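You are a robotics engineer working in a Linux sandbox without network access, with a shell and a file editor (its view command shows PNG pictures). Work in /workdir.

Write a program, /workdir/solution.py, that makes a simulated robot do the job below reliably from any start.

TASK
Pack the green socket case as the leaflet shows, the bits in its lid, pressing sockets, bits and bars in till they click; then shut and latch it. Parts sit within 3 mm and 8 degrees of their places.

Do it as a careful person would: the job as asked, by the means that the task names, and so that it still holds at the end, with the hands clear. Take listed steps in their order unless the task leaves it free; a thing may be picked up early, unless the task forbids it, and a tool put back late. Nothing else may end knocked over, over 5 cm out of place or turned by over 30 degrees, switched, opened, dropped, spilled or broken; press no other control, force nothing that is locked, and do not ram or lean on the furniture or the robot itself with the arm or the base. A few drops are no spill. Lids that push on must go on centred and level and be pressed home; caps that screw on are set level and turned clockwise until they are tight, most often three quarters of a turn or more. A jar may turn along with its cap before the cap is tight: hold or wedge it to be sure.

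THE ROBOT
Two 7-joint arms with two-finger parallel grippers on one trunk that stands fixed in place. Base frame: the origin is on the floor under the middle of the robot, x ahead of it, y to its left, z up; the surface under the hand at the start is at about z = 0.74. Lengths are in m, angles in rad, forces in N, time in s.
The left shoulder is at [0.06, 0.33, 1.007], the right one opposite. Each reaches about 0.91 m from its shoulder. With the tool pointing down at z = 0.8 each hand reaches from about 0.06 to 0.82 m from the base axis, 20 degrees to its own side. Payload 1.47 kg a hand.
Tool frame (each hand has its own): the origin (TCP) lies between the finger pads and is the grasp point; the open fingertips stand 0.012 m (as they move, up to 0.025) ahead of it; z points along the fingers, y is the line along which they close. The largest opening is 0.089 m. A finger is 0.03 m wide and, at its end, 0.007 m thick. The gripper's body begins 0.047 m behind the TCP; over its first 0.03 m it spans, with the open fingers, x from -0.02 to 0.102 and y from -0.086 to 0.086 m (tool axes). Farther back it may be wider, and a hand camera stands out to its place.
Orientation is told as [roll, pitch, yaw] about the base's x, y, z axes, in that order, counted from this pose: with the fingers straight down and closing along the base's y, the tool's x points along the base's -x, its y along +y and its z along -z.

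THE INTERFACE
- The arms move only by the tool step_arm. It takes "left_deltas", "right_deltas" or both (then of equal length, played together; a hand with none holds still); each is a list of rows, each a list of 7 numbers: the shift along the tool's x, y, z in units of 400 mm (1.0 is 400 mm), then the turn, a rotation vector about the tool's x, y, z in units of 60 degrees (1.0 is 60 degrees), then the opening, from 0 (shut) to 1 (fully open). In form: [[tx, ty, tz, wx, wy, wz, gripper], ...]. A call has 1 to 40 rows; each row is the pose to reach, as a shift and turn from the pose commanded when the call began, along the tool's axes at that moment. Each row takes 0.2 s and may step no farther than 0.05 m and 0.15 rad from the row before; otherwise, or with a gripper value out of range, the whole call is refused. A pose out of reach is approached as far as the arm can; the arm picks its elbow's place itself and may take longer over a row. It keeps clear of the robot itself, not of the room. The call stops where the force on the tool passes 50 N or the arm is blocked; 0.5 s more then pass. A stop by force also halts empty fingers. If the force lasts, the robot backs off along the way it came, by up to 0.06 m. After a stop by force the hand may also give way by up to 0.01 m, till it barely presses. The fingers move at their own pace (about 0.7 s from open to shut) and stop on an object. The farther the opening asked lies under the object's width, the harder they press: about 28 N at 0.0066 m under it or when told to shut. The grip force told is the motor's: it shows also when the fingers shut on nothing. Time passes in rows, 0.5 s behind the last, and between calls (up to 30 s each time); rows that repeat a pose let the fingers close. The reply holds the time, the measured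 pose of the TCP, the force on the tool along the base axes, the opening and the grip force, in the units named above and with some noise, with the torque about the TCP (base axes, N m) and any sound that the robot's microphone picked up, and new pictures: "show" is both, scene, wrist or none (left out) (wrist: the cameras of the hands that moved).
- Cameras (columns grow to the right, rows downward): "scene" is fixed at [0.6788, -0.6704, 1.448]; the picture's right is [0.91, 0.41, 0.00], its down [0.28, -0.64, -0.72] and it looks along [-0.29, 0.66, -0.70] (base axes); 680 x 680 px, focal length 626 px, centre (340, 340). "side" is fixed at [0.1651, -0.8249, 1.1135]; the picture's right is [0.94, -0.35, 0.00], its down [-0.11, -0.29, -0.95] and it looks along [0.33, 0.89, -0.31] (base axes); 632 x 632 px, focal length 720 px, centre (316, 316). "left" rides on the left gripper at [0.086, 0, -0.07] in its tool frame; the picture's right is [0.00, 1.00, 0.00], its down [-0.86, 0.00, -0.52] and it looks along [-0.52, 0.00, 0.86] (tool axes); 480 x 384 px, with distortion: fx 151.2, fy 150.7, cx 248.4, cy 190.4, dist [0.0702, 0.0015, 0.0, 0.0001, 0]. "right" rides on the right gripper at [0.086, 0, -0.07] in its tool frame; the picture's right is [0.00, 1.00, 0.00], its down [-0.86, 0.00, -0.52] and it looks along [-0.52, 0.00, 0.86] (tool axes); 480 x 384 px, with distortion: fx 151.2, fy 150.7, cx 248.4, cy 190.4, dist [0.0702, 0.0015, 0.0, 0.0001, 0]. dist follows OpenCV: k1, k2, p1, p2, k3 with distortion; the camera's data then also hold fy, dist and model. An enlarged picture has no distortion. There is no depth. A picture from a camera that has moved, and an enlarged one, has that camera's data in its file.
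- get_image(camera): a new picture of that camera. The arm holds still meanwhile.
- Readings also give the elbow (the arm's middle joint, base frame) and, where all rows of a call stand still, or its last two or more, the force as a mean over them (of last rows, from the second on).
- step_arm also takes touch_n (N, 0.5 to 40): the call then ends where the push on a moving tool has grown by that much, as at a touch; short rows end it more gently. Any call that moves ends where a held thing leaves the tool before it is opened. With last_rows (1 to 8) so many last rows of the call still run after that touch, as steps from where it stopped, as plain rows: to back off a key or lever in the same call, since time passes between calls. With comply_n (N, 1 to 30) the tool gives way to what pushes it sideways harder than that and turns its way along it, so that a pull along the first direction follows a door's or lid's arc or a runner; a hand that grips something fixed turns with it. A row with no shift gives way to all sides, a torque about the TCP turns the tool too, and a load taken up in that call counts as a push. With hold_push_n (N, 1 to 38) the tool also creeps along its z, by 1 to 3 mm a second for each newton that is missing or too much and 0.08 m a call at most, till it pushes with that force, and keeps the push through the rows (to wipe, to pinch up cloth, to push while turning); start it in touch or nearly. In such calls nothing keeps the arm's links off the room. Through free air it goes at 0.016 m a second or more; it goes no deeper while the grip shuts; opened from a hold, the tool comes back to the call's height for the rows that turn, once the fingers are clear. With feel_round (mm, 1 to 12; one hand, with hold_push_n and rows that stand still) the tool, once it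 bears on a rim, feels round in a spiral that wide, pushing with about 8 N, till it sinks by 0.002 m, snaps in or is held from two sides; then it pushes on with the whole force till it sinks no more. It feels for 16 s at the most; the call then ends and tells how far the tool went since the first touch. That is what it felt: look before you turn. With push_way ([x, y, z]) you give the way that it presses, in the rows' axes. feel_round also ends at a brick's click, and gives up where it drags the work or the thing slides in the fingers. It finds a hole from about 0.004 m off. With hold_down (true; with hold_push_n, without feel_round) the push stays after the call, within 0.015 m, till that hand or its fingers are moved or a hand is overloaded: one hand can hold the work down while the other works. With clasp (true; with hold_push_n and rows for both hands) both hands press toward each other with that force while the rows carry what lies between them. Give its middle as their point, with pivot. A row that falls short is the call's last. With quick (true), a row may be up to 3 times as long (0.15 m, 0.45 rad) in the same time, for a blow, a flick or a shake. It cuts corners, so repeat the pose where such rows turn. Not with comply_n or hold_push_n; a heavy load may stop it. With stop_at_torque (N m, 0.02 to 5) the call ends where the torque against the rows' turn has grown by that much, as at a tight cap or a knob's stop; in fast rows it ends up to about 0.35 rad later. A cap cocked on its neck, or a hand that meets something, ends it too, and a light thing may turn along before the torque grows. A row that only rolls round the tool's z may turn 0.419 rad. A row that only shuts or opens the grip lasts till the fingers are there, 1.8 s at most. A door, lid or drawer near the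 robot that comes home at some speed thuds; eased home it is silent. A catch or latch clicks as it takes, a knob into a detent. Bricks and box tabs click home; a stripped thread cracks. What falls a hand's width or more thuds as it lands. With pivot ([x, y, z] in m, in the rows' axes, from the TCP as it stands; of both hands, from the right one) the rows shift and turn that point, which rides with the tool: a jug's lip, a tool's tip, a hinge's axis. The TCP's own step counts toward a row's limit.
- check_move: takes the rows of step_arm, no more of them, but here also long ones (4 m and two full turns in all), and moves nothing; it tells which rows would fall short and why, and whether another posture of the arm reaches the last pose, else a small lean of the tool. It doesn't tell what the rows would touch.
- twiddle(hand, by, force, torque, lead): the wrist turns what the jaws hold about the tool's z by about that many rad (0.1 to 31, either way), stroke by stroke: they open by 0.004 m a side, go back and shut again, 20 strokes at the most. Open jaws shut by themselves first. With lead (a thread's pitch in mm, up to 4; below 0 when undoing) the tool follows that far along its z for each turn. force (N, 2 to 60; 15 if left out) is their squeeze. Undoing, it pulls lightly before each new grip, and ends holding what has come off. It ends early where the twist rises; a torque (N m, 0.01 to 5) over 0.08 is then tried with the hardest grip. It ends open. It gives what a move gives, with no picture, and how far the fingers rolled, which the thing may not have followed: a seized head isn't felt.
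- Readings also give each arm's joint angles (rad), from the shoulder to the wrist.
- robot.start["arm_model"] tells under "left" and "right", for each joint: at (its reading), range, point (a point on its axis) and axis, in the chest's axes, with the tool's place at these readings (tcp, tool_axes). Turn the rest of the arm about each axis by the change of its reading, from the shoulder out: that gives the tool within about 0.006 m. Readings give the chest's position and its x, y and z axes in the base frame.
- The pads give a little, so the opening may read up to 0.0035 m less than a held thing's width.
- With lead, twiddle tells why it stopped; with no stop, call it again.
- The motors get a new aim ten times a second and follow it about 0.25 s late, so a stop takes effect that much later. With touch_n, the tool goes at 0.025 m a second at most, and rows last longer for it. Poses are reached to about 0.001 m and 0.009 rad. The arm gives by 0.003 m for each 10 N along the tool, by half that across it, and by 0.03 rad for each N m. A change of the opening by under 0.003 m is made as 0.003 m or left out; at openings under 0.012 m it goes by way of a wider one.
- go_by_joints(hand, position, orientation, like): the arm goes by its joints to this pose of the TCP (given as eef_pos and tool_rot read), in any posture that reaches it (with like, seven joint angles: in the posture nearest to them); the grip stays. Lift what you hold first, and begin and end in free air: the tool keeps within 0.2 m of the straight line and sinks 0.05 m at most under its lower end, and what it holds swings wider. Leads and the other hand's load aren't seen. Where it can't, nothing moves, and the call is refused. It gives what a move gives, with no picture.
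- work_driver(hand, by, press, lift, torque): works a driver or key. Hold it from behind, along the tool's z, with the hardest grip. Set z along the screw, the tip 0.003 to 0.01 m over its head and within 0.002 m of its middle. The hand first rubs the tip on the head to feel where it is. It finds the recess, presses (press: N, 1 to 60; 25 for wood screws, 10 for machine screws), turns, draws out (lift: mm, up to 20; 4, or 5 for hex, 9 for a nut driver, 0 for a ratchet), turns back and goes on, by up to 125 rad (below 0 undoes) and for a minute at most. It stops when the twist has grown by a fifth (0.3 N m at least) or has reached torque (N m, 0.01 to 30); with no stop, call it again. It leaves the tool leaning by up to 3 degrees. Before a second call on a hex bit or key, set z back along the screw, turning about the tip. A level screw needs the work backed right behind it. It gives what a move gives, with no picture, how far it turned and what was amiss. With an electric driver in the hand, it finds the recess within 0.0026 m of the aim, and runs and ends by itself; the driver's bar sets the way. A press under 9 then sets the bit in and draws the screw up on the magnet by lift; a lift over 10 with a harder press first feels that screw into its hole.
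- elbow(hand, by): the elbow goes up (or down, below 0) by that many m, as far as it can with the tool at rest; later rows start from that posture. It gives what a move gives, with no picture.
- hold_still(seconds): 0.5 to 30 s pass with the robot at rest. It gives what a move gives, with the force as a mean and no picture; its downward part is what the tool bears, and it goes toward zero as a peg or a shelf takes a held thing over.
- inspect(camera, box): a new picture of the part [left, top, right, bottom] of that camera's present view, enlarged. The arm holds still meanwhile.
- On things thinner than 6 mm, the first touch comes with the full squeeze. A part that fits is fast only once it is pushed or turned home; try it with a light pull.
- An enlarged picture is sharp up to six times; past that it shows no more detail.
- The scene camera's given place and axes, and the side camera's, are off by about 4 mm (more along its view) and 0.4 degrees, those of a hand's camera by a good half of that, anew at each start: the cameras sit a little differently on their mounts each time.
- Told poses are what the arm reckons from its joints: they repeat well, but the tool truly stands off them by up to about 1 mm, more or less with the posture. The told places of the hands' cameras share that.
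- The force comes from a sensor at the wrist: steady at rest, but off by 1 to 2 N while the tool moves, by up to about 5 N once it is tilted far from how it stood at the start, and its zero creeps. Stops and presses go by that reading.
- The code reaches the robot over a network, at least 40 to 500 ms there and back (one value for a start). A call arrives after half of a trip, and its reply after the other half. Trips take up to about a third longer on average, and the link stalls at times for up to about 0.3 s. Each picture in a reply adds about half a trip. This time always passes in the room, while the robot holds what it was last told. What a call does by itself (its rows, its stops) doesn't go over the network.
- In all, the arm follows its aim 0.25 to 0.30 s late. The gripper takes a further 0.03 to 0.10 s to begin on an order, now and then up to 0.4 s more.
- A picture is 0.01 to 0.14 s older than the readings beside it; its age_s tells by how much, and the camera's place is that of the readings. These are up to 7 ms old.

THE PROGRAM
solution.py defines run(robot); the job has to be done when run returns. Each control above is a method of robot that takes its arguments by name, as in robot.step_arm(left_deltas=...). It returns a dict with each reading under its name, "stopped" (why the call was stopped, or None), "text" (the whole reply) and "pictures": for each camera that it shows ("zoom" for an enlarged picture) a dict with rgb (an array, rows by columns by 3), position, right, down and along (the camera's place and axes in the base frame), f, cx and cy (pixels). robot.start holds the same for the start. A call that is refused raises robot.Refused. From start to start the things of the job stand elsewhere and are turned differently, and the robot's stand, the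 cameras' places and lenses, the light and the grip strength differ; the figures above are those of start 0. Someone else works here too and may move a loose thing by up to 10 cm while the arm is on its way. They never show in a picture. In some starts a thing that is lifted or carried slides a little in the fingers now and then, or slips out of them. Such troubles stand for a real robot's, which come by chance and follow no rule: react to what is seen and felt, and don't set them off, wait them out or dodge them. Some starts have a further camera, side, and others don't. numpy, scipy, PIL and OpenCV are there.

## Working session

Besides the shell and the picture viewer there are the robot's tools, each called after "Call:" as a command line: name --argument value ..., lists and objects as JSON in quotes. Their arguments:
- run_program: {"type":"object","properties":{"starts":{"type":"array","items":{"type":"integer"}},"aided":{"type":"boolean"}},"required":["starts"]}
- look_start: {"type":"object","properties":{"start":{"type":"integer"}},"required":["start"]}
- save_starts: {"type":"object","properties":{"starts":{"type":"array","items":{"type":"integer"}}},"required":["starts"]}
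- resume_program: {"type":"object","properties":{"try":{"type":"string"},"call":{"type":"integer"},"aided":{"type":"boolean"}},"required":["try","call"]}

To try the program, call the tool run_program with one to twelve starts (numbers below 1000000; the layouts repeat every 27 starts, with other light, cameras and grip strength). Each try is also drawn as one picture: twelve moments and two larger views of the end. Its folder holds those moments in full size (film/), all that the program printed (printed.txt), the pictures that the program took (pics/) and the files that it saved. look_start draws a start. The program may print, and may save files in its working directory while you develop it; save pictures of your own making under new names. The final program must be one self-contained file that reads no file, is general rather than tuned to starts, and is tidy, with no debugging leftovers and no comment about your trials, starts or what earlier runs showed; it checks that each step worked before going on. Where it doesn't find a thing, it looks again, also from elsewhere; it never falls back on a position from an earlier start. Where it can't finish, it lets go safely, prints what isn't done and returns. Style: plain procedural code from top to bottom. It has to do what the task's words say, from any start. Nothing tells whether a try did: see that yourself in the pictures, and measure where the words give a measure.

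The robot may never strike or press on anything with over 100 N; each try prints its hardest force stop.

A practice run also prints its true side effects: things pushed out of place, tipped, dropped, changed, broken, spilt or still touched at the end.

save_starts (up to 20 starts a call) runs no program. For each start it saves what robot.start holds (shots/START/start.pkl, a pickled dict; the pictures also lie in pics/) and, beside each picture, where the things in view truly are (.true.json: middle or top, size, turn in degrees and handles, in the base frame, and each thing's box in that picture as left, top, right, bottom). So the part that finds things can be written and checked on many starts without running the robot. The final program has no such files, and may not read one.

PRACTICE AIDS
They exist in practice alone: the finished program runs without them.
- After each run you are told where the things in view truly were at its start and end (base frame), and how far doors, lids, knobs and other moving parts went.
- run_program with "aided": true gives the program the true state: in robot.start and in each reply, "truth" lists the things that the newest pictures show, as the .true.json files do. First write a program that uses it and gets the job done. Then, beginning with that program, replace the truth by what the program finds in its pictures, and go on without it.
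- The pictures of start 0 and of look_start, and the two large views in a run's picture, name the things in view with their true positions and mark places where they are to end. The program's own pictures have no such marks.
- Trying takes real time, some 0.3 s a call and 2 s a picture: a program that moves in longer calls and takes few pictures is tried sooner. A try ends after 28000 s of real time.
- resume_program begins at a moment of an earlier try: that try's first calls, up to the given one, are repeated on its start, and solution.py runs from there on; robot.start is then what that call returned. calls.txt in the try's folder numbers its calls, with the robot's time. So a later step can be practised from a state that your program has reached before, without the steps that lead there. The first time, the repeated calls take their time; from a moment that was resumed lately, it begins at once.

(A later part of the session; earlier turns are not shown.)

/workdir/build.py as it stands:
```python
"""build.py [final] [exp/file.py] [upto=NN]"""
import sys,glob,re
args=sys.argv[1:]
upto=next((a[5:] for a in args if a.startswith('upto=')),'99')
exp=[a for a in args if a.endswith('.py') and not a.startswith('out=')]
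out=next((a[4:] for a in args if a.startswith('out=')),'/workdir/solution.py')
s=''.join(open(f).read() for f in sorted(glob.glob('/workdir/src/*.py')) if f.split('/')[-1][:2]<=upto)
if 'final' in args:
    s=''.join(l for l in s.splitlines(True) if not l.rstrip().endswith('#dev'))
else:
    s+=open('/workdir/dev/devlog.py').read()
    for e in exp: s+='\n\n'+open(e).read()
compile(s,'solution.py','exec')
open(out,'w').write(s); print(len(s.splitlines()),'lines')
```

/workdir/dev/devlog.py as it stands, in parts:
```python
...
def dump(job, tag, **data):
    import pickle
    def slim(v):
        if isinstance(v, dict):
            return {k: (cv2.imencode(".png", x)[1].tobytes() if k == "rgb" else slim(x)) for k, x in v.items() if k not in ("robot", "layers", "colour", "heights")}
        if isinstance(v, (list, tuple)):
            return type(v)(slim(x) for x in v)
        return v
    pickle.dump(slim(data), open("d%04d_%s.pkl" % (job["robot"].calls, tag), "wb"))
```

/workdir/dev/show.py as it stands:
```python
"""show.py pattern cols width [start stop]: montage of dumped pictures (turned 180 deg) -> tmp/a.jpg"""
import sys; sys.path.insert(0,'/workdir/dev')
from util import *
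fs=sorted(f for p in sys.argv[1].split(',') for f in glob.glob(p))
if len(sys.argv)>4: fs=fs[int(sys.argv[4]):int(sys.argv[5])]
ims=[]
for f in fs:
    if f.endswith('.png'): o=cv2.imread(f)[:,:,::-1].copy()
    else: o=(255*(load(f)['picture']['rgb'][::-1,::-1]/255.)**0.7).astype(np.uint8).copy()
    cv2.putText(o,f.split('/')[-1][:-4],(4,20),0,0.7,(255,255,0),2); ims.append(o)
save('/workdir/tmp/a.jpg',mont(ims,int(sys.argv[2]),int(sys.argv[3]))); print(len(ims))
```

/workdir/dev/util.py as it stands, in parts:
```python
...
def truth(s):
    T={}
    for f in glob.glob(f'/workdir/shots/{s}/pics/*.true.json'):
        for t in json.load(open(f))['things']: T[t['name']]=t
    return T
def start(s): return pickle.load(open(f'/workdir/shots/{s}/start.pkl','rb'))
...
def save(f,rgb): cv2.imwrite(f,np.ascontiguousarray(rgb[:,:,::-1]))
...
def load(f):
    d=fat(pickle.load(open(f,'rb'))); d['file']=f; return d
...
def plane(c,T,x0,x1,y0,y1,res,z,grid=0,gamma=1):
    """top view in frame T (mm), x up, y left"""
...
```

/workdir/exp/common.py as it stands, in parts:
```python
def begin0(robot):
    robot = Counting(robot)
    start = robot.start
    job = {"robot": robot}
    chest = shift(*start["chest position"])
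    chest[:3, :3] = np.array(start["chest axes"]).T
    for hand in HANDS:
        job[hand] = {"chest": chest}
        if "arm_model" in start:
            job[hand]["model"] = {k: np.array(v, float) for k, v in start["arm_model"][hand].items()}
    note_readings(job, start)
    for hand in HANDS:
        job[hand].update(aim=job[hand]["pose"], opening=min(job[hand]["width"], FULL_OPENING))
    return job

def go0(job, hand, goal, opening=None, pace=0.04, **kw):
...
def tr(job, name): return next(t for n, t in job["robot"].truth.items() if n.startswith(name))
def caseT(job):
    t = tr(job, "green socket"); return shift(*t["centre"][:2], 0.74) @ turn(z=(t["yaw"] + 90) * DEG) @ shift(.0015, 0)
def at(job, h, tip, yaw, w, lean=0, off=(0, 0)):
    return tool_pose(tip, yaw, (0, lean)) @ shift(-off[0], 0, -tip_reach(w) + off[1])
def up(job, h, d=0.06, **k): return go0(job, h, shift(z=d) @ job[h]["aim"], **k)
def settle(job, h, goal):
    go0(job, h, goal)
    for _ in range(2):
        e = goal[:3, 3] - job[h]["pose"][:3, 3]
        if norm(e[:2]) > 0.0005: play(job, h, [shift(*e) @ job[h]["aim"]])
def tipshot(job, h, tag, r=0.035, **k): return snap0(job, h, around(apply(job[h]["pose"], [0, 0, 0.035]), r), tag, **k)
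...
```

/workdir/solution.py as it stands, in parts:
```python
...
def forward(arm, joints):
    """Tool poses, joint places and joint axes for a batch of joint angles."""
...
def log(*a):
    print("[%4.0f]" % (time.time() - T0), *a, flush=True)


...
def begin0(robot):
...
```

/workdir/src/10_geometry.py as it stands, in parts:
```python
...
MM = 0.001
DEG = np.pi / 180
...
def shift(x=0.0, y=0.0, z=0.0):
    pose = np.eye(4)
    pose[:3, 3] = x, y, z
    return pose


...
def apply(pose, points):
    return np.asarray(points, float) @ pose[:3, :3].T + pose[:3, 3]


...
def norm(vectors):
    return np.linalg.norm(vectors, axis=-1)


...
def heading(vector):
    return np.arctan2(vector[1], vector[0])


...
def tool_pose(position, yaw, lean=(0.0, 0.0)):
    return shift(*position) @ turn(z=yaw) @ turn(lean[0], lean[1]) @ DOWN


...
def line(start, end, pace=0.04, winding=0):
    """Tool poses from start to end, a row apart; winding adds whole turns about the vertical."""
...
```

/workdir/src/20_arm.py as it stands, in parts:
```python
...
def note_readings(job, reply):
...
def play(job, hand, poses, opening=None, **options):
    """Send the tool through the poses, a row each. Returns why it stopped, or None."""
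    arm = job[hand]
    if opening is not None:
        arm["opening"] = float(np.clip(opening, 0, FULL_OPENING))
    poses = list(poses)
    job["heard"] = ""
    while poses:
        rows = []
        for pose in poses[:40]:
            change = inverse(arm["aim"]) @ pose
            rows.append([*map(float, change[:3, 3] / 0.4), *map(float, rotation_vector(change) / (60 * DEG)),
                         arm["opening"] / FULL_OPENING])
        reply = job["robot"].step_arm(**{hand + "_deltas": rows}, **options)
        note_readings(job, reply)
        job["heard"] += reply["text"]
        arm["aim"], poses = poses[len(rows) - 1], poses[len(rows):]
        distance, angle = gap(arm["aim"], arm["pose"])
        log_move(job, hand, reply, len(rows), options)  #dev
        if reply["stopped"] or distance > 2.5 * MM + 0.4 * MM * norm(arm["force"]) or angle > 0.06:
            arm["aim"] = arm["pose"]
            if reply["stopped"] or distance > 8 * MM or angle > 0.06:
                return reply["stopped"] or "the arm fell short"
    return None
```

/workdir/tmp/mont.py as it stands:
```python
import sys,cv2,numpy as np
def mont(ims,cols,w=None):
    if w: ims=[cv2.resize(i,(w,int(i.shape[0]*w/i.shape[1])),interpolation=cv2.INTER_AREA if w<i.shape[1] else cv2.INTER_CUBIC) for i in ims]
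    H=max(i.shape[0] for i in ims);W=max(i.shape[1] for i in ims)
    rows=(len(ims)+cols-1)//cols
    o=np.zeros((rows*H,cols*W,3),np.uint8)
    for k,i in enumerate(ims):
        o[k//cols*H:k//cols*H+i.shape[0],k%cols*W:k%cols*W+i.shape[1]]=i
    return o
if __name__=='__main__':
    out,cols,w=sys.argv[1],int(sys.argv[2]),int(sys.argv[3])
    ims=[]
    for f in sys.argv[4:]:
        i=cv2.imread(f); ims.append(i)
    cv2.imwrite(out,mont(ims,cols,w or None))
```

```bash
cd /workdir && ls tmp runs pics 2>/dev/null | tr '\n' ' '; cat exp/photo.py
```

```text
pics:  runs: 003_start0 004_start0 005_start0 006_start0 007_start0  tmp: a.jpg b.jpg c.jpg floor.png grip.py he.py he_left0.npy k.py m1.py m2.py mont.py def run(robot):
    job = begin0(robot); robot = job["robot"]
    go0(job, "right", tool_pose([0.33, -0.45, 1.0], -2.0))
    h = "left"
    C = shift(0.447, 0.04, 0.74) @ turn(z=2 * DEG)
    go0(job, h, tool_pose([0.45, 0.3, 0.9], 1.57))
    for w in (0.089, 0.05, 0.02):
        play(job, h, [job[h]["aim"]], w)
        snap0(job, h, apply(job[h]["pose"], [[16e-3, w / 2 + .016, .03], [16e-3, -w / 2 - .016, .03], [-.016, 0, -.01]]), "finger")
    for yaw, z, lean in ((90, 0.93, 15), (180, 0.93, 15), (270, 0.93, 15), (270, 0.84, 0), (180, 0.84, 0), (90, 0.84, 0)):
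        for cx, cy in ((0, 0.06), (0.16, 0.06)):
            T = tool_pose([0, 0, z], yaw * DEG, (0, lean * DEG))
            T[:2, 3] = apply(C, [cx, cy, 0])[:2] - (T @ CAM)[:2, 3] * (1 if lean else 0)
            go0(job, h, T)
            snap0(job, h, around(apply(C, [cx, 0.0, 0]), 0.13), "wide")
            for dx, dy in ((-.04, .085), (.04, .085), (-.04, 0), (.04, 0), (-.04, -.085), (.04, -.085)):
                snap0(job, h, around(apply(C, [cx + dx, dy, 0.005]), 0.052), "case")
            if cx: snap0(job, h, around(apply(C, [0.25, 0, 0.02]), 0.04), "latch")
    # heights by touch
    go0(job, h, tool_pose([0.55, 0.24, 0.83], 90 * DEG), 0.0)
    for p, z in (([0.55, 0.24], 0.74), (apply(C, [-0.02, 0.03, 0]), 0.743), (apply(C, [0.20, 0.03, 0]), 0.743), (apply(C, [0.0, 0.134, 0]), 0.767), (apply(C, [0.08, 0.03, 0]), 0.77), (apply(C, [0.20, 0.134, 0]), 0.767)):
        go0(job, h, tool_pose([p[0], p[1], 0.83], 92 * DEG))
        go0(job, h, tool_pose([p[0], p[1], z + 0.035], 92 * DEG))
        go0(job, h, tool_pose([p[0], p[1], z + 0.015], 92 * DEG), pace=0.001, touch_n=3)
        play(job, h, [job[h]["aim"]] * 2)
        play(job, h, [shift(z=-0.002) @ job[h]["aim"]] * 2)
        play(job, h, [shift(z=-0.002) @ job[h]["aim"]] * 2)
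        go0(job, h, tool_pose([p[0], p[1], 0.83], 92 * DEG))
    T = tool_pose([0.35, 0.45, 1.0], 2.5)
    q = easy_postures(job[h], T[None])[0][0]
    r = robot.go_by_joints(hand=h, position=[0.35, 0.45, 1.0], orientation=[0, 0, 2.5], like=[float(x) for x in q]); print(q, r["left_joint angles"], r["time_s"])
    r = robot.elbow(hand=h, by=0.1); print(r["text"])
```

```bash
cd /workdir && cat > tmp/o0.py <<'E'
import sys; sys.path.insert(0,'/workdir/dev')
from util import *
s=start(0); c=s['pictures']['scene']; c={k:(np.array(v) if isinstance(v,list) else v) for k,v in c.items()}
o=plane(c,np.eye(4),250,850,-500,550,0.8,748,grid=50)
save('/workdir/tmp/a.jpg',o)
for k,t in truth(0).items(): print(k,np.round(t['centre'],4),t['size'],t.get('yaw'),t.get('tilt'))
E
timeout 100 python3 tmp/o0.py; cat tmp/k.py
```

```text
green socket case [0.447 0.04  0.753] [0.272, 0.153, 0.027] -88.0 0
large ratchet [ 0.607 -0.206  0.753] [0.203, 0.032, 0.026] -93.0 0
ten millimetre socket [0.329 0.154 0.748] [0.017, 0.017, 0.03] 67.0 90
eleven millimetre socket [0.393 0.301 0.749] [0.018, 0.018, 0.03] -73.0 90
twelve millimetre socket [0.674 0.356 0.749] [0.018, 0.018, 0.03] 118.0 91
thirteen millimetre socket [0.468 0.422 0.75 ] [0.019, 0.019, 0.03] 18.0 91
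fourteen millimetre socket [0.717 0.12  0.75 ] [0.02, 0.02, 0.03] -100.0 91
fifteen millimetre socket [0.544 0.35  0.751] [0.022, 0.022, 0.03] -51.0 91
seventeen millimetre socket [0.443 0.289 0.752] [0.024, 0.024, 0.03] -118.0 91
nineteen millimetre socket [0.36  0.247 0.755] [0.026, 0.026, 0.03] 79.0 0
red bit socket [ 0.437 -0.341  0.749] [0.017, 0.05, 0.017] 49.0 0
orange bit socket [ 0.481 -0.194  0.749] [0.017, 0.05, 0.017] -36.0 0
yellow bit socket [ 0.348 -0.167  0.749] [0.017, 0.05, 0.017] 112.0 0
green bit socket [ 0.532 -0.361  0.749] [0.017, 0.05, 0.017] 130.0 0
blue bit socket [ 0.458 -0.256  0.749] [0.017, 0.05, 0.017] 56.0 0
purple bit socket [ 0.375 -0.347  0.749] [0.017, 0.05, 0.017] -4.0 0
import sys; sys.path.insert(0,'dev'); sys.path.insert(0,'.')
from util import start
from solution import *
from scipy.optimize import least_squares
class R: pass
r=R(); r.start=start(0); r.Refused=Exception
arm=begin0(r)['left']
Q=np.array([[-0.15,0.45,0.34,2.13,-0.26,0.60,-1.17],[0.12,0.33,0.48,2.32,-0.29,0.55,-0.71],[0.14,0.85,0.37,1.43,-0.34,0.93,-0.94],[-0.10,0.16,0.48,2.45,-0.14,0.55,-1.04],[-0.06,0.69,0.37,1.65,-0.31,0.87,-1.10]])
F=np.array([[-3.8,1.2,8.6],[-3.7,2.9,9.7],[-3.4,1.9,6.6],[-3.9,1.8,10.1],[-3.6,1.3,7.0]])
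T,pl,ax=forward(arm,Q); tip=T[:,:3,3]+.024*T[:,:3,2]
J=np.cross(ax,tip[:,None]-pl)
for name,k in (('effort',np.array([50,50,30,30,30,20,20.])),('menag',np.array([1500,1500,1000,1000,1000,800,800.])),('equal',np.ones(7))):
    C=np.einsum('nji,j,njk->nik',J,1/k,J); f=np.linalg.solve(C,np.tile([0,0,.0039],(5,1))[...,None])[...,0]; s=F[:,2].sum()/f[:,2].sum()
    print(name,k*s,(f*s-F).round(1).tolist(),np.diag(C[0]/s)*1e4)
```

View /workdir/tmp/a.jpg

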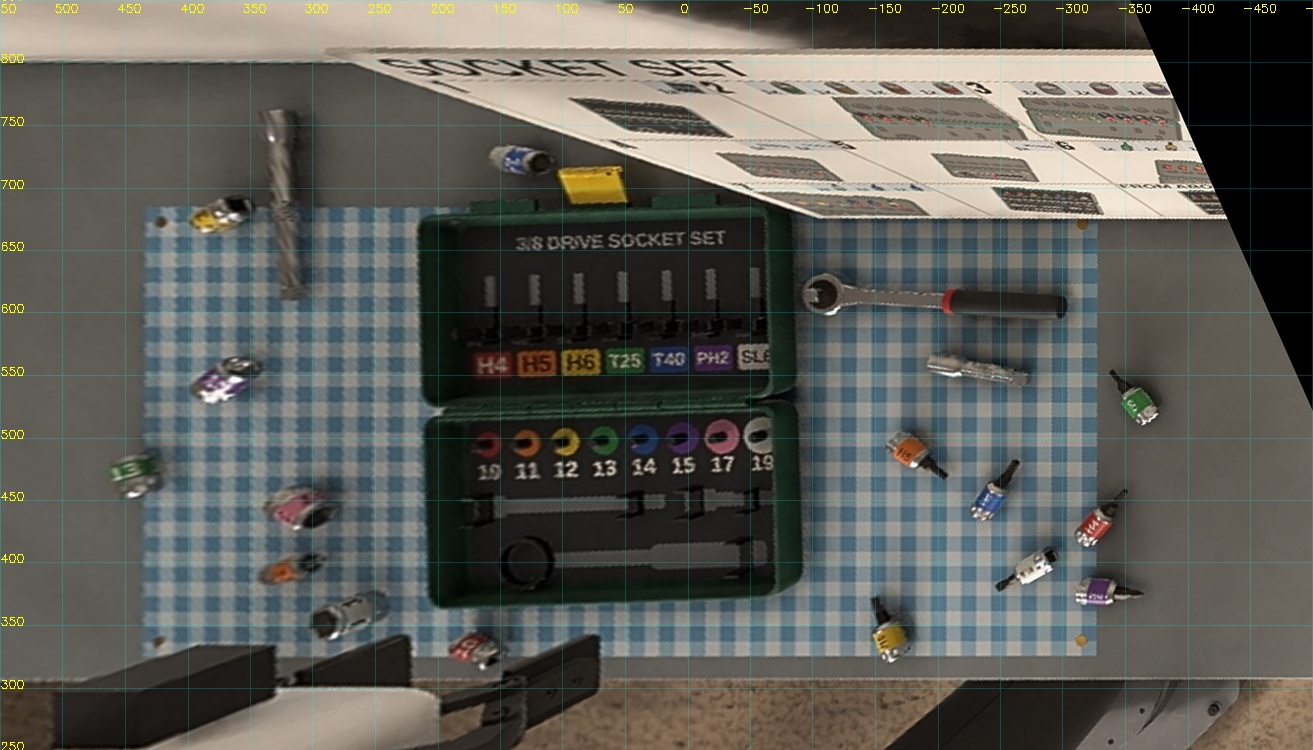

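```bash
cd /workdir && cat > tmp/k2.py <<'E'
import sys,re; sys.path.insert(0,'dev'); sys.path.insert(0,'.')
from util import start
from solution import *
from scipy.optimize import least_squares
class R: pass
r=R(); r.start=start(0); r.Refused=Exception
arm=begin0(r)['left']
rows=[]
for l in open('runs/007_start0/printed.txt'):
    m=re.search(r'#(\d+) t',l)
    if not m: continue
    n=int(m.group(1))
    if 168<=n<=178 or 182<=n<=192:
        g=[np.array(x.split(),float) for x in re.findall(r'\(([-0-9. ]+)\)',l)]
        rows.append((n>180,g[2],g[3],g[4],g[5]))
G=np.array([r[0] for r in rows]).astype(int);E=np.array([r[1] for r in rows]);F=np.array([r[2] for r in rows]);Q=np.array([r[3] for r in rows]);M=np.array([r[4] for r in rows])
T,pl,ax=forward(arm,Q)
J=np.cross(ax,T[:,None,:3,3]-pl)
tau=np.einsum('nji,ni->nj',J,F)+np.einsum('nji,ni->nj',ax,M)
print(np.abs(tau).max(0))
for name,idx in (('all',range(7)),('3',[0,0,1,1,1,2,2]),('1',[0]*7)):
    idx=np.array(idx)
    def res(x):
        c=np.exp(x[6:])[idx]
        return (np.einsum('nji,nj->ni',J,tau*c)*1000+x[:6].reshape(2,3)[G]-E).ravel()
    s=least_squares(res,np.r_[np.zeros(6),np.full(idx.max()+1,np.log(1e-3))]); print(name,1/np.exp(s.x[6:]),s.x[:6].round(2),np.std(s.fun.reshape(-1,3),0))
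print(s.fun.reshape(-1,3).round(1))
E
timeout 100 python3 tmp/k2.py; timeout 100 python3 tmp/k.py
```

```text
[ 1.83299513 11.02362665  3.56353668  7.5627051   0.42313598  1.92189155
  0.09043675]
all [1.53315854e+68 4.14139283e+02 5.49856536e+02 2.13525548e+03
 5.73259454e+01 4.86121727e+02 9.14062359e-03] [ 0.22 -0.17  1.57  0.03 -0.94 -0.77] [0.43521706 0.33967713 0.99905517]
3 [479.22373316 977.64967723 867.60837767] [-0.03  0.17  1.79 -0.25 -0.36 -0.25] [0.54877212 0.5522041  1.01862939]
1 [634.2215658] [-0.57 -0.22  2.05 -0.38 -0.84  0.37] [0.75131902 0.42664921 1.10480056]
[[-1.   0.2  1.9]
 [-0.1 -0.   0.3]
 [-0.5  0.6  0.6]
 [-0.5  0.   1.2]
 [ 0.5 -0.4 -1.2]
 [ 0.4 -0.5  0.1]
 [ 0.  -0.4  0. ]
 [ 0.6  0.5 -0.1]
 [ 0.9  0.1 -1.7]
 [ 1.1 -0.8 -3.1]
 [-1.4  0.6  2. ]
 [-1.  -0.4  0. ]
 [ 0.1 -0.1 -0.6]
 [-0.4  0.3  0.1]
 [-0.9  0.8  0.3]
 [ 0.6 -0.2 -1.2]
 [ 0.   0.6  0.6]
 [ 0.4 -0.6  0.4]
 [-0.2 -0.   0.6]
 [ 1.   0.4 -0.1]
 [ 1.3 -0.2 -0.6]
 [-0.9 -0.4  0.4]]
effort [253.38927491 253.38927491 152.03356495 152.03356495 152.03356495
 101.35570996 101.35570996] [[-1.6, -0.1, -0.3], [-2.0, 1.0, 1.8], [-0.0, -0.2, -2.3], [-3.6, 0.8, 3.0], [-0.2, -0.2, -2.2]] [27.16374986 31.2584339  16.49840279]
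menag [236.77477251 236.77477251 157.84984834 157.84984834 157.84984834
 126.27987867 126.27987867] [[-1.8, -0.1, -0.4], [-2.2, 1.1, 1.7], [-0.3, -0.1, -2.2], [-3.8, 0.9, 3.0], [-0.5, -0.1, -2.2]] [25.49285275 30.9654294  16.72679695]
equal [204.80952225 204.80952225 204.80952225 204.80952225 204.80952225
 204.80952225 204.80952225] [[-2.4, -0.0, -0.5], [-2.7, 1.4, 1.6], [-1.1, 0.2, -2.0], [-4.5, 1.0, 2.9], [-1.2, 0.0, -2.0]] [20.16612951 27.65281168 16.39628043]
```

```bash
cd /workdir && python3 - <<'E'
s=open('src/20_arm.py').read()
a=s.index("        if reply[\"stopped\"] or distance > 2.5")
s=s[:a]+'''        if reply["stopped"] or (distance - 1.2 * MM * norm(arm["force"]) > 6 * MM) or angle > 0.1:
            arm["aim"] = arm["pose"]
            return reply["stopped"] or "the arm fell short"
    return None


def give(arm, direction):
    """Where to aim, per metre of over-travel, so that the springy arm pushes purely along the direction."""
    poses, places, axes = forward(arm, arm["joints"][None])
    columns = np.cross(axes[0], apply(poses[0], [0, 0, 0.025]) - places[0])
    way = columns.T @ columns @ direction
    return way / (way @ direction)
'''
open('src/20_arm.py','w').write(s)
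s=open('exp/common.py').read()
s=s.replace('''    note_readings(job, start)
''','''        else:
            import pickle
            job[hand]["model"] = {k: np.array(v, float) for k, v in MODEL0[hand].items()}
    note_readings(job, start)
''')
import pickle
m=pickle.load(open('shots/0/start.pkl','rb'))['arm_model']
import numpy as np
s+="MODEL0 = "+repr({h:{k:np.array(v).tolist() for k,v in m[h].items()} for h in ('left','right')})+"\n"
s+='''
def fixshot(job, cam, p, r, tag):
    c = job.get(cam) or job["robot"].get_image(camera=cam)["pictures"][cam]; job[cam] = c
    d = np.array(p) - c["position"]; z = d @ c["along"]; u, v = c["cx"] + c["f"] * (d @ c["right"]) / z, c["cy"] + c["f"] * (d @ c["down"]) / z; h = c["f"] * r / z
    pic = job["robot"].inspect(camera=cam, box=[int(u - h), int(v - h * .8), int(u + h), int(v + h * .8)])["pictures"]["zoom"]
    pic = dict(pic); pic["rgb"] = pic["rgb"][::-1, ::-1].copy(); dump(job, tag, picture=pic)
def gsteps(job, h, n, dz=0.001, fmax=38, d=(0, 0, -1.0), stop=True):
    d = np.array(d, float)
    for _ in range(n):
        f = job[h]["force"]; lat = f - d * (f @ d)
        w = give(job[h], d) if -f @ d > 3 else d
        play(job, h, [shift(*(lat * 0.0001 + w * dz)) @ job[h]["aim"]])
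        if (stop and "heard" in job["heard"]) or -job[h]["force"] @ d > fmax: break
def relax(job, h, opening=None):
    play(job, h, line(job[h]["aim"], job[h]["pose"], 0.01))
    if opening is not None: play(job, h, [job[h]["aim"]], opening)
'''
open('exp/common.py','w').write(s)
E
cat > exp/ins2.py <<'E'
def run(robot):
    job = begin0(robot); robot = job["robot"]
    go0(job, "left", tool_pose([0.35, 0.45, 1.0], 2.5))
    h = "right"
    for name, k, mode in (("orange", 1, 0), ("yellow", 2, 1), ("blue", 4, 2)):
        log("=====", name)
        t = tr(job, name); p = np.array(t["centre"]); yaw = (t["yaw"] - 90 + 180) * DEG
        G = at(job, h, [p[0], p[1], 0.744], yaw, 0.017, 0, (-0.001, 0))
        go0(job, h, shift(z=0.05) @ G, 0.033); tipshot(job, h, "pre", 0.045)
        t = tr(job, name); p = np.array(t["centre"]); yaw = (t["yaw"] - 90 + 180) * DEG
        G = at(job, h, [p[0], p[1], 0.744], yaw, 0.017, 0, (-0.001, 0))
        go0(job, h, shift(z=0.05) @ G); settle(job, h, G); play(job, h, [job[h]["aim"]], 0); up(job, h, 0.06); tipshot(job, h, "held", 0.045)
        C = caseT(job); Q = at(job, h, apply(C, [0.156, 0.1045 - 0.035 * k, 0.011]), heading(-C[:, 0]), 0.017, 0, (-0.001, 0))
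        go0(job, h, shift(z=0.05) @ Q); tipshot(job, h, "hover", 0.045)
        C = caseT(job); Q = at(job, h, apply(C, [0.156, 0.1045 - 0.035 * k, 0.011]), heading(-C[:, 0]), 0.017, 0, (-0.001, 0)); log("seated z", Q[2, 3])
        go0(job, h, shift(z=0.05) @ Q); settle(job, h, shift(z=0.012) @ Q); tipshot(job, h, "hover", 0.045)
        gsteps(job, h, 26, fmax=[30, 2.5, 6][mode]); tipshot(job, h, "in", 0.045); fixshot(job, "scene", Q[:3, 3] - [0, 0, .02], 0.05, "in_s"); log(tr(job, name))
        relax(job, h, 0.023); up(job, h, 0.04); tipshot(job, h, "after", 0.045); fixshot(job, "scene", Q[:3, 3] - [0, 0, .02], 0.05, "after_s"); log(tr(job, name))
        P = at(job, h, apply(C, [0.137, 0.1045 - 0.035 * k, 0.024]), heading(-C[:, 1]), 0); log("seated z", P[2, 3])
        go0(job, h, shift(z=0.03) @ P, 0); go0(job, h, shift(z=0.012) @ P); gsteps(job, h, 24, 0.0015, 30); relax(job, h); up(job, h, 0.05); tipshot(job, h, "pressed", 0.045); log(tr(job, name))
E
python3 build.py exp/common.py exp/ins2.py
```

```text
349 lines
```

Call:
run_program --starts '[0]' --aided true

```text
start 0: the program ran to its end; ended at 178 s after 183 calls; force stops 0; side effects: none; picture: runs/008_start0/film.png
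truly, at the start (base frame, m): green socket case middle [0.447, 0.04, 0.753], turned -88.0 degrees; large ratchet middle [0.607, -0.206, 0.753], turned -93.0 degrees; ten millimetre socket middle [0.329, 0.154, 0.748], turned 67.0 degrees; eleven millimetre socket middle [0.393, 0.301, 0.749], turned -73.0 degrees; twelve millimetre socket middle [0.674, 0.356, 0.749], turned 118.0 degrees; thirteen millimetre socket middle [0.468, 0.422, 0.75], turned 18.0 degrees; fourteen millimetre socket middle [0.717, 0.12, 0.75], turned -100.0 degrees; fifteen millimetre socket middle [0.544, 0.35, 0.751], turned -51.0 degrees; seventeen millimetre socket middle [0.443, 0.289, 0.752], turned -118.0 degrees; nineteen millimetre socket middle [0.36, 0.247, 0.755], turned 79.0 degrees; red bit socket middle [0.437, -0.341, 0.749], turned 49.0 degrees; orange bit socket middle [0.481, -0.194, 0.749], turned -36.0 degrees; yellow bit socket middle [0.348, -0.167, 0.749], turned 112.0 degrees; green bit socket middle [0.532, -0.361, 0.749], turned 130.0 degrees; blue bit socket middle [0.458, -0.256, 0.749], turned 56.0 degrees; purple bit socket middle [0.375, -0.347, 0.749], turned -4.0 degrees
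truly, at the end (base frame, m): green socket case middle [0.447, 0.04, 0.753], turned -88.0 degrees; large ratchet middle [0.607, -0.206, 0.753], turned -93.0 degrees; ten millimetre socket middle [0.329, 0.154, 0.748], turned 67.0 degrees; eleven millimetre socket middle [0.393, 0.301, 0.749], turned -73.0 degrees; twelve millimetre socket middle [0.674, 0.356, 0.749], turned 118.0 degrees; thirteen millimetre socket middle [0.468, 0.422, 0.75], turned 18.0 degrees; fourteen millimetre socket middle [0.717, 0.12, 0.75], turned -100.0 degrees; fifteen millimetre socket middle [0.544, 0.35, 0.751], turned -51.0 degrees; seventeen millimetre socket middle [0.443, 0.289, 0.752], turned -118.0 degrees; nineteen millimetre socket middle [0.36, 0.247, 0.755], turned 79.0 degrees; red bit socket middle [0.437, -0.341, 0.749], turned 49.0 degrees; orange bit socket middle [0.605, 0.115, 0.757], turned 90.0 degrees; yellow bit socket middle [0.603, 0.08, 0.757], turned 91.0 degrees; green bit socket middle [0.532, -0.361, 0.749], turned 130.0 degrees; blue bit socket middle [0.605, 0.01, 0.757], turned 91.0 degrees; purple bit socket middle [0.375, -0.347, 0.749], turned -4.0 degrees
-0.01)  
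[ 149]    #169 t166 r n1 (586.8 9.5 789.7) (-88 0 0) err (0.9 0.9 4.4) F (-0.8 0.0 6.1) w 0.0/0.0 g22 q (0.27 0.77 0.40 1.51 -0.35 0.92 -0.83) M (0.01 0.03 -0.02)  
[ 150]    #170 t167 r n1 (586.6 9.4 789.7) (-88 1 0) err (1.6 1.3 5.9) F (1.6 1.0 7.4) w 0.0/0.0 g22 q (0.26 0.77 0.40 1.52 -0.35 0.91 -0.83) M (0.04 -0.01 -0.01)  
[ 151]    #171 t168 r n1 (586.6 9.4 789.7) (-88 1 0) err (2.2 1.7 7.4) F (1.0 0.6 8.9) w 0.0/0.0 g22 q (0.26 0.77 0.40 1.52 -0.35 0.91 -0.83) M (0.04 0.00 -0.01)  
[ 152]    #172 t168 r n1 (586.5 9.3 789.7) (-88 1 0) err (2.8 2.1 8.9) F (1.2 0.5 11.3) w 0.0/0.0 g22 q (0.26 0.77 0.40 1.53 -0.35 0.91 -0.83) M (0.03 -0.01 -0.01)  
[ 154]    #173 t169 r n1 (586.3 9.3 789.7) (-88 1 0) err (3.2 2.5 10.4) F (1.9 0.7 12.7) w 0.0/0.0 g22 q (0.26 0.76 0.40 1.53 -0.35 0.90 -0.82) M (0.03 -0.03 -0.01)  
[ 155]    #174 t170 r n1 (586.4 9.3 789.7) (-88 1 0) err (3.9 2.9 11.9) F (1.3 0.0 15.1) w 0.0/0.0 g22 q (0.26 0.76 0.40 1.53 -0.35 0.90 -0.82) M (0.03 0.01 -0.01)  
[ 156]    #175 t171 r n1 (586.3 9.2 789.7) (-88 1 1) err (4.5 3.3 13.4) F (2.0 0.3 16.1) w 0.0/0.0 g22 q (0.26 0.76 0.40 1.54 -0.35 0.90 -0.82) M (0.05 -0.02 -0.01)  
[ 157]    #176 t172 r n1 (586.1 9.1 789.7) (-88 1 1) err (4.9 3.7 14.9) F (2.2 1.2 18.2) w 0.0/0.0 g22 q (0.26 0.76 0.40 1.54 -0.35 0.89 -0.82) M (0.07 -0.03 -0.01)  
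[ 158]    #177 t173 r n1 (586.2 9.1 789.7) (-88 1 1) err (5.5 4.1 16.4) F (1.7 0.9 19.7) w 0.0/0.0 g22 q (0.26 0.76 0.40 1.54 -0.35 0.89 -0.82) M (0.06 0.00 -0.01)  
[ 160]    #178 t174 r n1 (586.1 9.1 789.6) (-88 1 1) err (6.0 4.5 17.8) F (1.6 0.7 22.2) w 0.0/0.0 g22 q (0.26 0.76 0.40 1.55 -0.36 0.88 -0.82) M (0.03 -0.02 -0.01)  
[ 161]    #179 t175 r n1 (585.7 8.8 789.6) (-88 2 1) err (6.3 4.6 19.3) F (2.5 0.9 23.2) w 0.0/0.0 g22 q (0.26 0.75 0.40 1.55 -0.36 0.88 -0.82) M (0.05 -0.05 -0.01)  
[ 162]    #180 t176 r n1 (585.7 8.8 789.5) (-88 2 1) err (6.8 5.1 20.7) F (1.2 0.0 26.3) w 0.0/0.0 g22 q (0.26 0.75 0.40 1.55 -0.36 0.88 -0.82) M (0.01 -0.01 -0.01)  heard: snap
[ 163]    #181 t177 r n3 (584.9 8.6 789.8) (-88 1 1) err (-0.8 -0.2 0.3) F (0.8 0.1 1.0) w 0.0/0.0 g20 q (0.26 0.75 0.40 1.56 -0.35 0.87 -0.82) M (0.01 -0.02 0.00)  
[ 164]    #182 t178 r n2 (584.8 8.1 839.0) (-88 1 1) err (-0.9 -0.7 -0.5) F (0.4 -0.2 -0.2) w 0.0/0.0 g20 q (0.24 0.67 0.43 1.54 -0.32 0.97 -0.84) M (0.02 0.03 -0.01)  
[ 165] {'name': 'blue bit socket', 'centre': [0.605, 0.01, 0.757], 'size': [0.017, 0.05, 0.017], 'yaw': 91.0, 'tilt': 1, 'foot_top_z': [0.748, 0.766]}
```

```bash
cd /workdir && cat > dev/lg.sh <<'E'
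#!/bin/bash
sed -e 's/ q ([^)]*)//' -e 's/ M ([^)]*)//' -e 's/^\[ *[0-9]*\] *//' -e 's/ t[0-9]* / /' -e "s/'size': [^]]*],//" "$@"
E
chmod +x dev/lg.sh; dev/lg.sh runs/008_start0/printed.txt | awk '!/ n1 /|| NR%3==0 || /heard/' | head -95; timeout 60 python3 dev/show.py 'runs/008_start0/d*.pkl' 9 200
```

```text
#1 l n19 (350.6 449.4 1000.4) (143 -0 0) err (0.6 -0.6 0.4) F (0.0 0.0 0.1) w 88.9/88.9 g0  
===== orange
#2 r n40 (480.5 -196.2 819.1) (54 0 -0) err (0.1 -1.4 0.1) F (0.0 -0.1 0.0) w 32.7/33.0 g0  
#5 r n2 (480.5 -195.5 769.1) (54 0 -0) err (0.1 -0.7 0.1) F (0.0 0.0 0.0) w 32.7/33.0 g0  
#6 r n1 (480.8 -194.1 768.6) (54 0 -0) err (0.5 0.0 -0.3) F (-0.2 -0.2 0.1) w 32.7/33.0 g0  
#9 r n2 (480.1 -195.8 829.3) (54 0 -0) err (0.2 -1.0 0.0) F (-0.1 0.2 -0.4) w 17.1/0.0 g27  
#11 r n17 (603.0 113.9 825.2) (-178 0 0) err (0.0 -1.1 -0.8) F (0.1 -0.1 -0.5) w 17.1/0.0 g28  
seated z 0.7759977272257681
#13 r n1 (603.1 114.9 825.7) (-178 0 0) err (0.1 -0.1 -0.3) F (0.0 0.0 -0.3) w 17.1/0.0 g28  
#16 r n1 (602.4 115.4 788.5) (-178 0 0) err (-0.6 -0.2 -0.1) F (0.0 0.0 -0.4) w 17.1/0.0 g28  
#20 r n1 (602.8 115.3 785.5) (-178 0 0) err (-0.2 -0.3 -0.1) F (0.1 0.0 0.5) w 17.1/0.0 g28  
#23 r n1 (602.9 115.4 785.4) (-178 0 0) err (0.3 0.2 2.8) F (-0.9 -1.0 4.9) w 17.1/0.0 g28  
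#26 r n1 (602.9 115.2 785.4) (-178 -0 0) err (1.4 1.0 5.8) F (0.9 1.1 6.6) w 17.1/0.0 g28  
#29 r n1 (603.0 114.7 783.8) (-178 -0 0) err (2.4 1.2 7.2) F (2.5 1.9 6.8) w 17.1/0.0 g28  
#32 r n1 (603.2 114.5 781.8) (-178 -0 0) err (3.0 1.4 8.2) F (2.3 1.9 7.7) w 17.1/0.0 g28  
#35 r n1 (602.9 114.0 778.8) (-178 -0 1) err (3.0 1.3 8.2) F (3.7 2.4 7.4) w 17.1/0.0 g28  
#38 r n1 (602.7 114.3 777.0) (-178 -0 1) err (3.1 2.1 9.4) F (2.0 1.2 10.4) w 17.1/0.0 g28  
#41 r n1 (602.7 114.2 777.0) (-178 -1 1) err (3.9 2.9 12.4) F (1.8 0.5 13.6) w 17.1/0.0 g28  
{'name': 'orange bit socket', 'centre': [0.601, 0.114, 0.757],  'yaw': 92.0, 'tilt': 21, 'foot_top_z': [0.739, 0.774]}
#47 r n2 (602.6 114.0 777.0) (-178 -1 1) err (-0.1 -0.1 0.0) F (0.5 0.3 0.9) w 17.1/0.0 g28  
#49 r n2 (602.8 113.9 816.5) (-178 -1 1) err (0.1 -0.2 -0.5) F (0.2 0.0 -0.2) w 23.2/23.0 g0  
{'name': 'orange bit socket', 'centre': [0.601, 0.114, 0.757],  'yaw': 92.0, 'tilt': 21, 'foot_top_z': [0.74, 0.774]}
seated z 0.7882586398650021
#52 r n12 (583.5 114.7 818.3) (-88 -0 0) err (0.5 0.4 0.0) F (0.2 0.0 0.0) w 0.0/0.0 g21  
#55 r n1 (582.9 114.2 797.8) (-88 0 0) err (-0.1 -0.1 0.5) F (0.2 -0.1 1.3) w 0.0/0.0 g21  
#58 r n1 (583.0 114.3 791.8) (-88 0 0) err (-0.1 0.0 -1.0) F (0.2 0.0 0.0) w 0.0/0.0 g20  
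#61 r n1 (583.2 114.5 789.6) (-88 0 0) err (0.1 0.2 1.3) F (-0.5 -0.6 2.9) w 0.0/0.0 g20  
#64 r n1 (583.3 114.4 789.6) (-88 0 0) err (1.5 1.2 5.8) F (0.2 0.3 6.8) w 0.0/0.0 g22  
#67 r n1 (583.2 114.3 789.5) (-88 1 1) err (3.1 2.5 10.2) F (1.0 0.2 11.0) w 0.0/0.0 g22  
#70 r n1 (583.0 114.1 789.5) (-88 1 1) err (4.4 3.6 14.7) F (1.4 0.9 15.4) w 0.0/0.0 g22  
#73 r n1 (582.8 114.0 789.4) (-88 1 1) err (5.5 4.7 19.1) F (2.3 0.9 19.9) w 0.0/0.0 g22  
#76 r n1 (582.7 113.9 789.3) (-88 2 1) err (6.7 5.8 23.5) F (0.6 0.5 25.6) w 0.0/0.0 g22  
#78 r n3 (582.5 114.1 789.7) (-88 2 1) err (-0.1 0.2 0.4) F (-0.5 -0.8 3.0) w 0.0/0.0 g22  
#79 r n2 (582.3 113.3 838.9) (-88 2 1) err (-0.3 -0.6 -0.4) F (0.1 -0.3 -0.3) w 0.0/0.0 g20  
{'name': 'orange bit socket', 'centre': [0.605, 0.115, 0.757],  'yaw': 90.0, 'tilt': 0, 'foot_top_z': [0.748, 0.765]}
===== yellow
#81 r n10 (348.3 -167.3 818.8) (-158 0 0) err (-0.6 -0.7 -0.2) F (0.3 0.0 -0.2) w 32.7/33.0 g0  
#84 r n2 (348.8 -166.6 768.2) (-158 0 -0) err (-0.1 0.0 -0.8) F (0.2 -0.2 0.0) w 32.7/33.0 g0  
#85 r n1 (348.4 -166.9 768.6) (-158 0 0) err (-0.5 -0.3 -0.4) F (0.1 -0.1 0.1) w 17.1/0.0 g28  
#86 r n2 (348.8 -167.0 829.0) (-158 0 0) err (-0.1 -0.4 0.0) F (0.4 0.1 -0.1) w 17.1/0.0 g28  
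#88 r n9 (603.1 79.8 825.4) (-178 0 0) err (-0.1 -0.2 -0.6) F (0.3 -0.1 -0.5) w 17.1/0.0 g28  
seated z 0.7759977272257681
#92 r n1 (603.0 78.9 786.9) (-178 0 0) err (0.3 -0.5 -0.1) F (0.1 0.1 -0.5) w 17.1/0.0 g28  
#96 r n1 (602.7 80.0 785.7) (-178 0 0) err (-0.2 -0.5 -0.4) F (0.1 -0.2 -0.6) w 17.1/0.0 g28  
#99 r n1 (602.8 80.1 785.2) (-178 0 0) err (-0.1 -0.3 2.1) F (-1.1 -1.0 3.5) w 17.1/0.0 g29  
{'name': 'yellow bit socket', 'centre': [0.602, 0.08, 0.765],  'yaw': 92.0, 'tilt': 1, 'foot_top_z': [0.756, 0.774]}
#103 r n1 (602.5 79.9 785.0) (-178 0 0) err (-0.3 -0.2 -0.2) F (0.1 -0.1 -0.1) w 23.2/23.0 g0  
#104 r n2 (602.4 79.8 824.6) (-178 0 0) err (-0.4 -0.3 -0.6) F (0.2 -0.1 -0.3) w 23.2/23.0 g0  
{'name': 'yellow bit socket', 'centre': [0.604, 0.08, 0.757],  'yaw': 91.0, 'tilt': 0, 'foot_top_z': [0.748, 0.765]}
seated z 0.7882586398650021
#107 r n12 (583.7 79.0 818.5) (-88 0 -0) err (0.5 -0.3 0.2) F (0.1 -0.1 0.0) w 0.0/0.0 g21  
#109 r n1 (583.1 78.8 798.7) (-88 0 -0) err (-0.1 -0.5 -0.1) F (0.3 0.1 -0.1) w 0.0/0.0 g21  
#112 r n1 (582.9 79.0 794.2) (-88 0 -0) err (-0.4 -0.3 -0.1) F (0.3 0.0 -0.2) w 0.0/0.0 g21  
#115 r n1 (582.9 78.9 789.9) (-88 0 -0) err (-0.5 -0.3 0.1) F (-0.8 1.1 2.4) w 0.0/0.0 g20  heard: snap
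#117 r n2 (582.2 79.4 839.3) (-88 0 -0) err (-0.7 0.5 -0.6) F (0.2 -0.1 -0.2) w 0.0/0.0 g21  
{'name': 'yellow bit socket', 'centre': [0.603, 0.08, 0.757],  'yaw': 91.0, 'tilt': 0, 'foot_top_z': [0.748, 0.766]}
===== blue
#119 r n17 (458.2 -256.8 818.5) (146 -0 0) err (-0.6 -0.2 -0.5) F (0.1 0.3 -0.3) w 32.7/33.0 g0  
#121 r n1 (458.2 -257.1 818.6) (146 -0 0) err (-0.6 -0.5 -0.4) F (0.2 0.0 -0.2) w 32.7/33.0 g0  
#122 r n2 (458.4 -257.4 769.1) (146 0 0) err (-0.4 -0.8 0.1) F (0.0 -0.2 -0.2) w 32.7/33.0 g0  
#124 r n1 (459.3 -256.8 769.3) (146 0 0) err (0.0 -0.2 0.6) F (0.3 0.0 -0.2) w 32.7/33.0 g0  
#126 r n2 (458.4 -256.8 829.3) (146 0 0) err (-0.9 -0.2 0.6) F (0.2 0.1 -0.7) w 17.5/0.0 g28  
#128 r n8 (606.4 9.7 825.8) (-178 0 -0) err (-0.2 -0.4 -0.2) F (0.2 0.0 -0.8) w 17.5/0.0 g28  
seated z 0.7759977272257681
#131 r n1 (606.3 8.8 787.0) (-178 0 -0) err (-0.3 -1.3 -1.0) F (0.2 -0.1 -0.6) w 17.5/0.0 g28  
#135 r n1 (606.2 10.2 787.3) (-178 0 -0) err (-0.3 -0.7 0.0) F (0.2 -0.1 -0.7) w 17.5/0.0 g28  
#138 r n1 (606.3 10.0 784.2) (-178 0 -0) err (-0.3 -0.8 -0.1) F (0.2 -0.1 -0.5) w 17.1/0.0 g28  
#141 r n1 (606.4 10.2 781.9) (-178 0 -0) err (-0.3 -0.6 0.6) F (0.2 -0.2 -0.5) w 17.1/0.0 g28  
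#144 r n1 (606.5 10.5 778.3) (-178 0 -0) err (-0.3 -0.3 0.0) F (0.1 -0.2 -0.6) w 17.1/0.0 g28  
#147 r n1 (606.6 10.6 777.1) (-178 0 -0) err (-0.2 -0.1 1.8) F (-1.0 -0.9 3.8) w 17.1/0.0 g28  
#150 r n1 (606.6 10.6 777.1) (-178 0 0) err (1.5 1.1 4.8) F (0.6 -0.2 6.5) w 17.1/0.0 g27  
{'name': 'blue bit socket', 'centre': [0.605, 0.011, 0.757],  'yaw': 91.0, 'tilt': 0, 'foot_top_z': [0.748, 0.765]}
#154 r n1 (606.4 10.5 777.0) (-178 -0 0) err (-0.2 -0.1 -0.1) F (0.2 -0.1 -0.2) w 23.2/23.0 g0  
#155 r n2 (606.5 10.2 816.7) (-178 0 0) err (-0.1 -0.4 -0.4) F (0.2 0.1 -0.3) w 23.2/23.0 g0  
{'name': 'blue bit socket', 'centre': [0.605, 0.011, 0.757],  'yaw': 91.0, 'tilt': 0, 'foot_top_z': [0.748, 0.765]}
seated z 0.7882586398650021
#158 r n12 (586.5 8.5 817.5) (-88 0 -0) err (-0.2 -0.9 -0.8) F (0.3 -0.1 -0.1) w 0.0/0.0 g21  
#160 r n1 (586.6 8.9 798.8) (-88 0 -0) err (-0.1 -0.4 0.0) F (0.2 -0.1 -0.1) w 0.0/0.0 g20  
#163 r n1 (586.5 9.2 793.8) (-88 0 -0) err (-0.2 -0.1 -0.5) F (0.2 -0.2 -0.1) w 0.0/0.0 g20  
#166 r n1 (586.6 9.3 789.8) (-88 0 -0) err (-0.2 0.1 0.0) F (0.1 -0.1 -0.1) w 0.0/0.0 g20  
#169 r n1 (586.8 9.5 789.7) (-88 0 0) err (0.9 0.9 4.4) F (-0.8 0.0 6.1) w 0.0/0.0 g22  
#172 r n1 (586.5 9.3 789.7) (-88 1 0) err (2.8 2.1 8.9) F (1.2 0.5 11.3) w 0.0/0.0 g22  
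#175 r n1 (586.3 9.2 789.7) (-88 1 1) err (4.5 3.3 13.4) F (2.0 0.3 16.1) w 0.0/0.0 g22  
#178 r n1 (586.1 9.1 789.6) (-88 1 1) err (6.0 4.5 17.8) F (1.6 0.7 22.2) w 0.0/0.0 g22  
#180 r n1 (585.7 8.8 789.5) (-88 2 1) err (6.8 5.1 20.7) F (1.2 0.0 26.3) w 0.0/0.0 g22  heard: snap
#181 r n3 (584.9 8.6 789.8) (-88 1 1) err (-0.8 -0.2 0.3) F (0.8 0.1 1.0) w 0.0/0.0 g20  
#182 r n2 (584.8 8.1 839.0) (-88 1 1) err (-0.9 -0.7 -0.5) F (0.4 -0.2 -0.2) w 0.0/0.0 g20  
{'name': 'blue bit socket', 'centre': [0.605, 0.01, 0.757],  'yaw': 91.0, 'tilt': 1, 'foot_top_z': [0.748, 0.766]}
27
```

View /workdir/tmp/a.jpg

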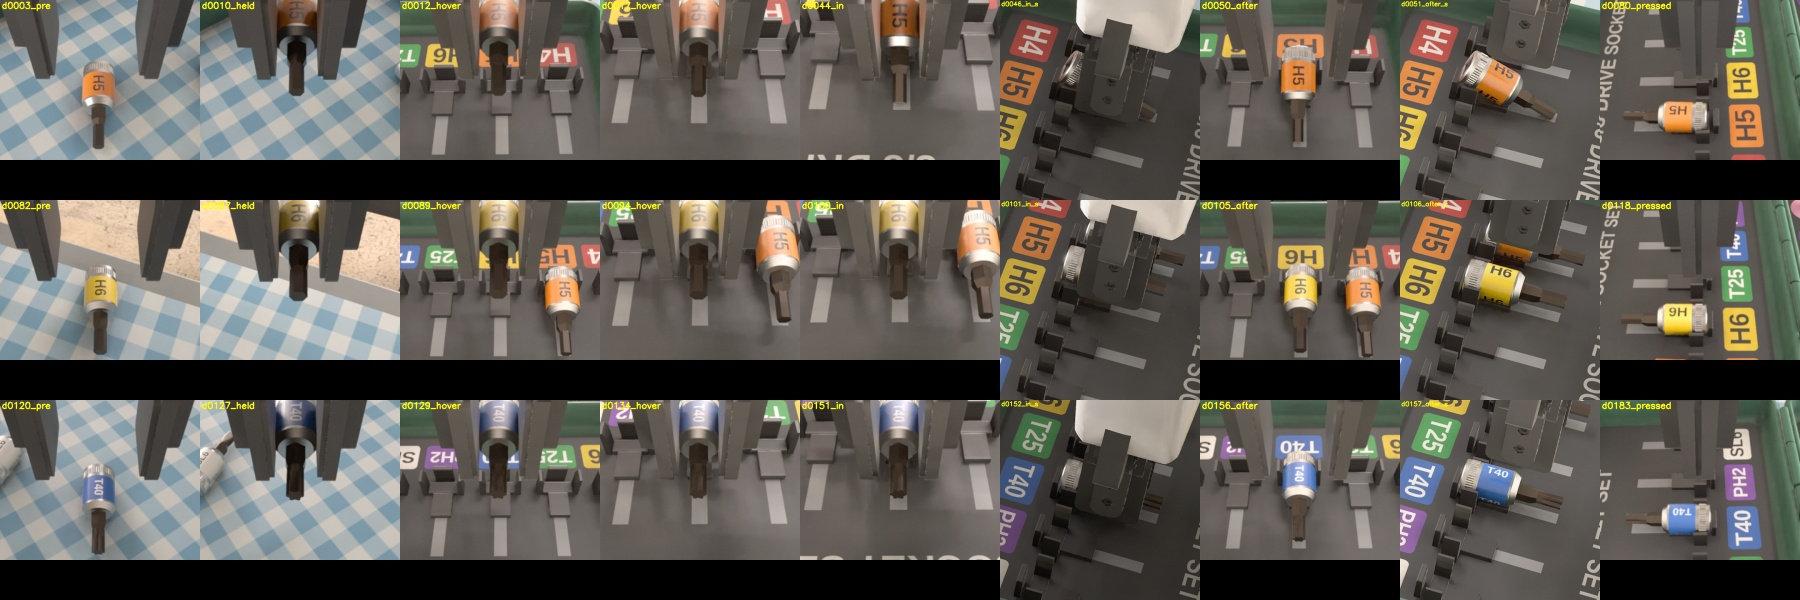

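```bash
cd /workdir && cat >> exp/common.py <<'E'
def push(job, h, P, force, pace=0.004, over=0.045):
    go0(job, h, shift(z=0.03) @ P, 0); settle(job, h, shift(z=0.008) @ P); P = shift(z=-0.008) @ job[h]["aim"]
    play(job, h, line(job[h]["aim"], P, pace) + line(P, shift(*give(job[h], np.array([0, 0, -1.])) * over) @ P, pace), touch_n=force)
    up(job, h, 0.03)
E
cat > exp/ins3.py <<'E'
def run(robot):
    job = begin0(robot); robot = job["robot"]
    robot.get_image(camera="scene")
    h = "right"; C = caseT(job)
    push(job, h, at(job, h, apply(C, [0.145, 0.0695, 0.0253]), heading(-C[:, 1]), 0), 35); log(tr(job, "orange"))
    for h, name, p, hd, L, gy, cy in (("right", "short", [0.5515, -0.240], 80.4, 0.075, 0.0, -0.082), ("right", "ratchet", [0.607, -0.206], -93, 0.203, -0.010, -0.0055), ("left", "long", [0.6815, 0.305], -175.8, 0.15, -0.005, 0.047)):
        log("=====", name)
        if h == "left": go0(job, "right", tool_pose([0.33, -0.45, 1.0], -2.0))
        yaw = hd * DEG; flip = np.pi if name == "long" else 0
        G = at(job, h, [p[0] + gy * np.cos(yaw), p[1] + gy * np.sin(yaw), 0.7425], yaw + flip, 0.012)
        go0(job, h, shift(z=0.07) @ G, 0.04); tipshot(job, h, "pre", 0.07)
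        settle(job, h, G); play(job, h, [job[h]["aim"]], 0); up(job, h, 0.07); play(job, h, [job[h]["aim"]] * 3); tipshot(job, h, "held", 0.07)
        C = caseT(job); Q = at(job, h, apply(C, [-0.047 if name == "ratchet" else -0.003, cy - gy - 0.0005, 0.008]), heading(-C[:, 1]) + flip, 0.012)
        go0(job, h, shift(z=0.06) @ Q); tipshot(job, h, "hover", 0.07); log("seated z", Q[2, 3])
        settle(job, h, shift(z=0.016) @ Q); fixshot(job, "scene", Q[:3, 3] - [0, 0, .02], L / 2 + 0.02, "hover_s")
        gsteps(job, h, 16, 0.002, fmax=4); tipshot(job, h, "in", 0.07); fixshot(job, "scene", Q[:3, 3] - [0, 0, .02], L / 2 + 0.02, "in_s")
        relax(job, h, job[h]["width"] + 0.008); up(job, h, 0.06); tipshot(job, h, "after", 0.07); fixshot(job, "scene", Q[:3, 3] - [0, 0, .02], L / 2 + 0.02, "after_s")
        if name == "ratchet": log(tr(job, "large"))
        for y, z in {"short": [(-0.056, 0.0245), (-0.1, 0.0215)], "ratchet": [(-0.04, 0.026)], "long": [(0.05, 0.0215), (0.112, 0.0245)]}[name]:
            P = at(job, h, apply(C, [-0.047 if name == "ratchet" else -0.003, y, z]), heading(-C[:, 0]), 0); log("seated z", P[2, 3])
            go0(job, h, shift(z=0.03) @ P, 0); go0(job, h, shift(z=0.008) @ P); gsteps(job, h, 24, 0.002, 30); heard = "heard" in job["heard"]; relax(job, h); up(job, h, 0.05)
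            if heard: break
        tipshot(job, h, "pressed", 0.07)
        if name == "ratchet": log(tr(job, "large"))
E
python3 build.py exp/common.py exp/ins3.py
```

```text
357 lines
```

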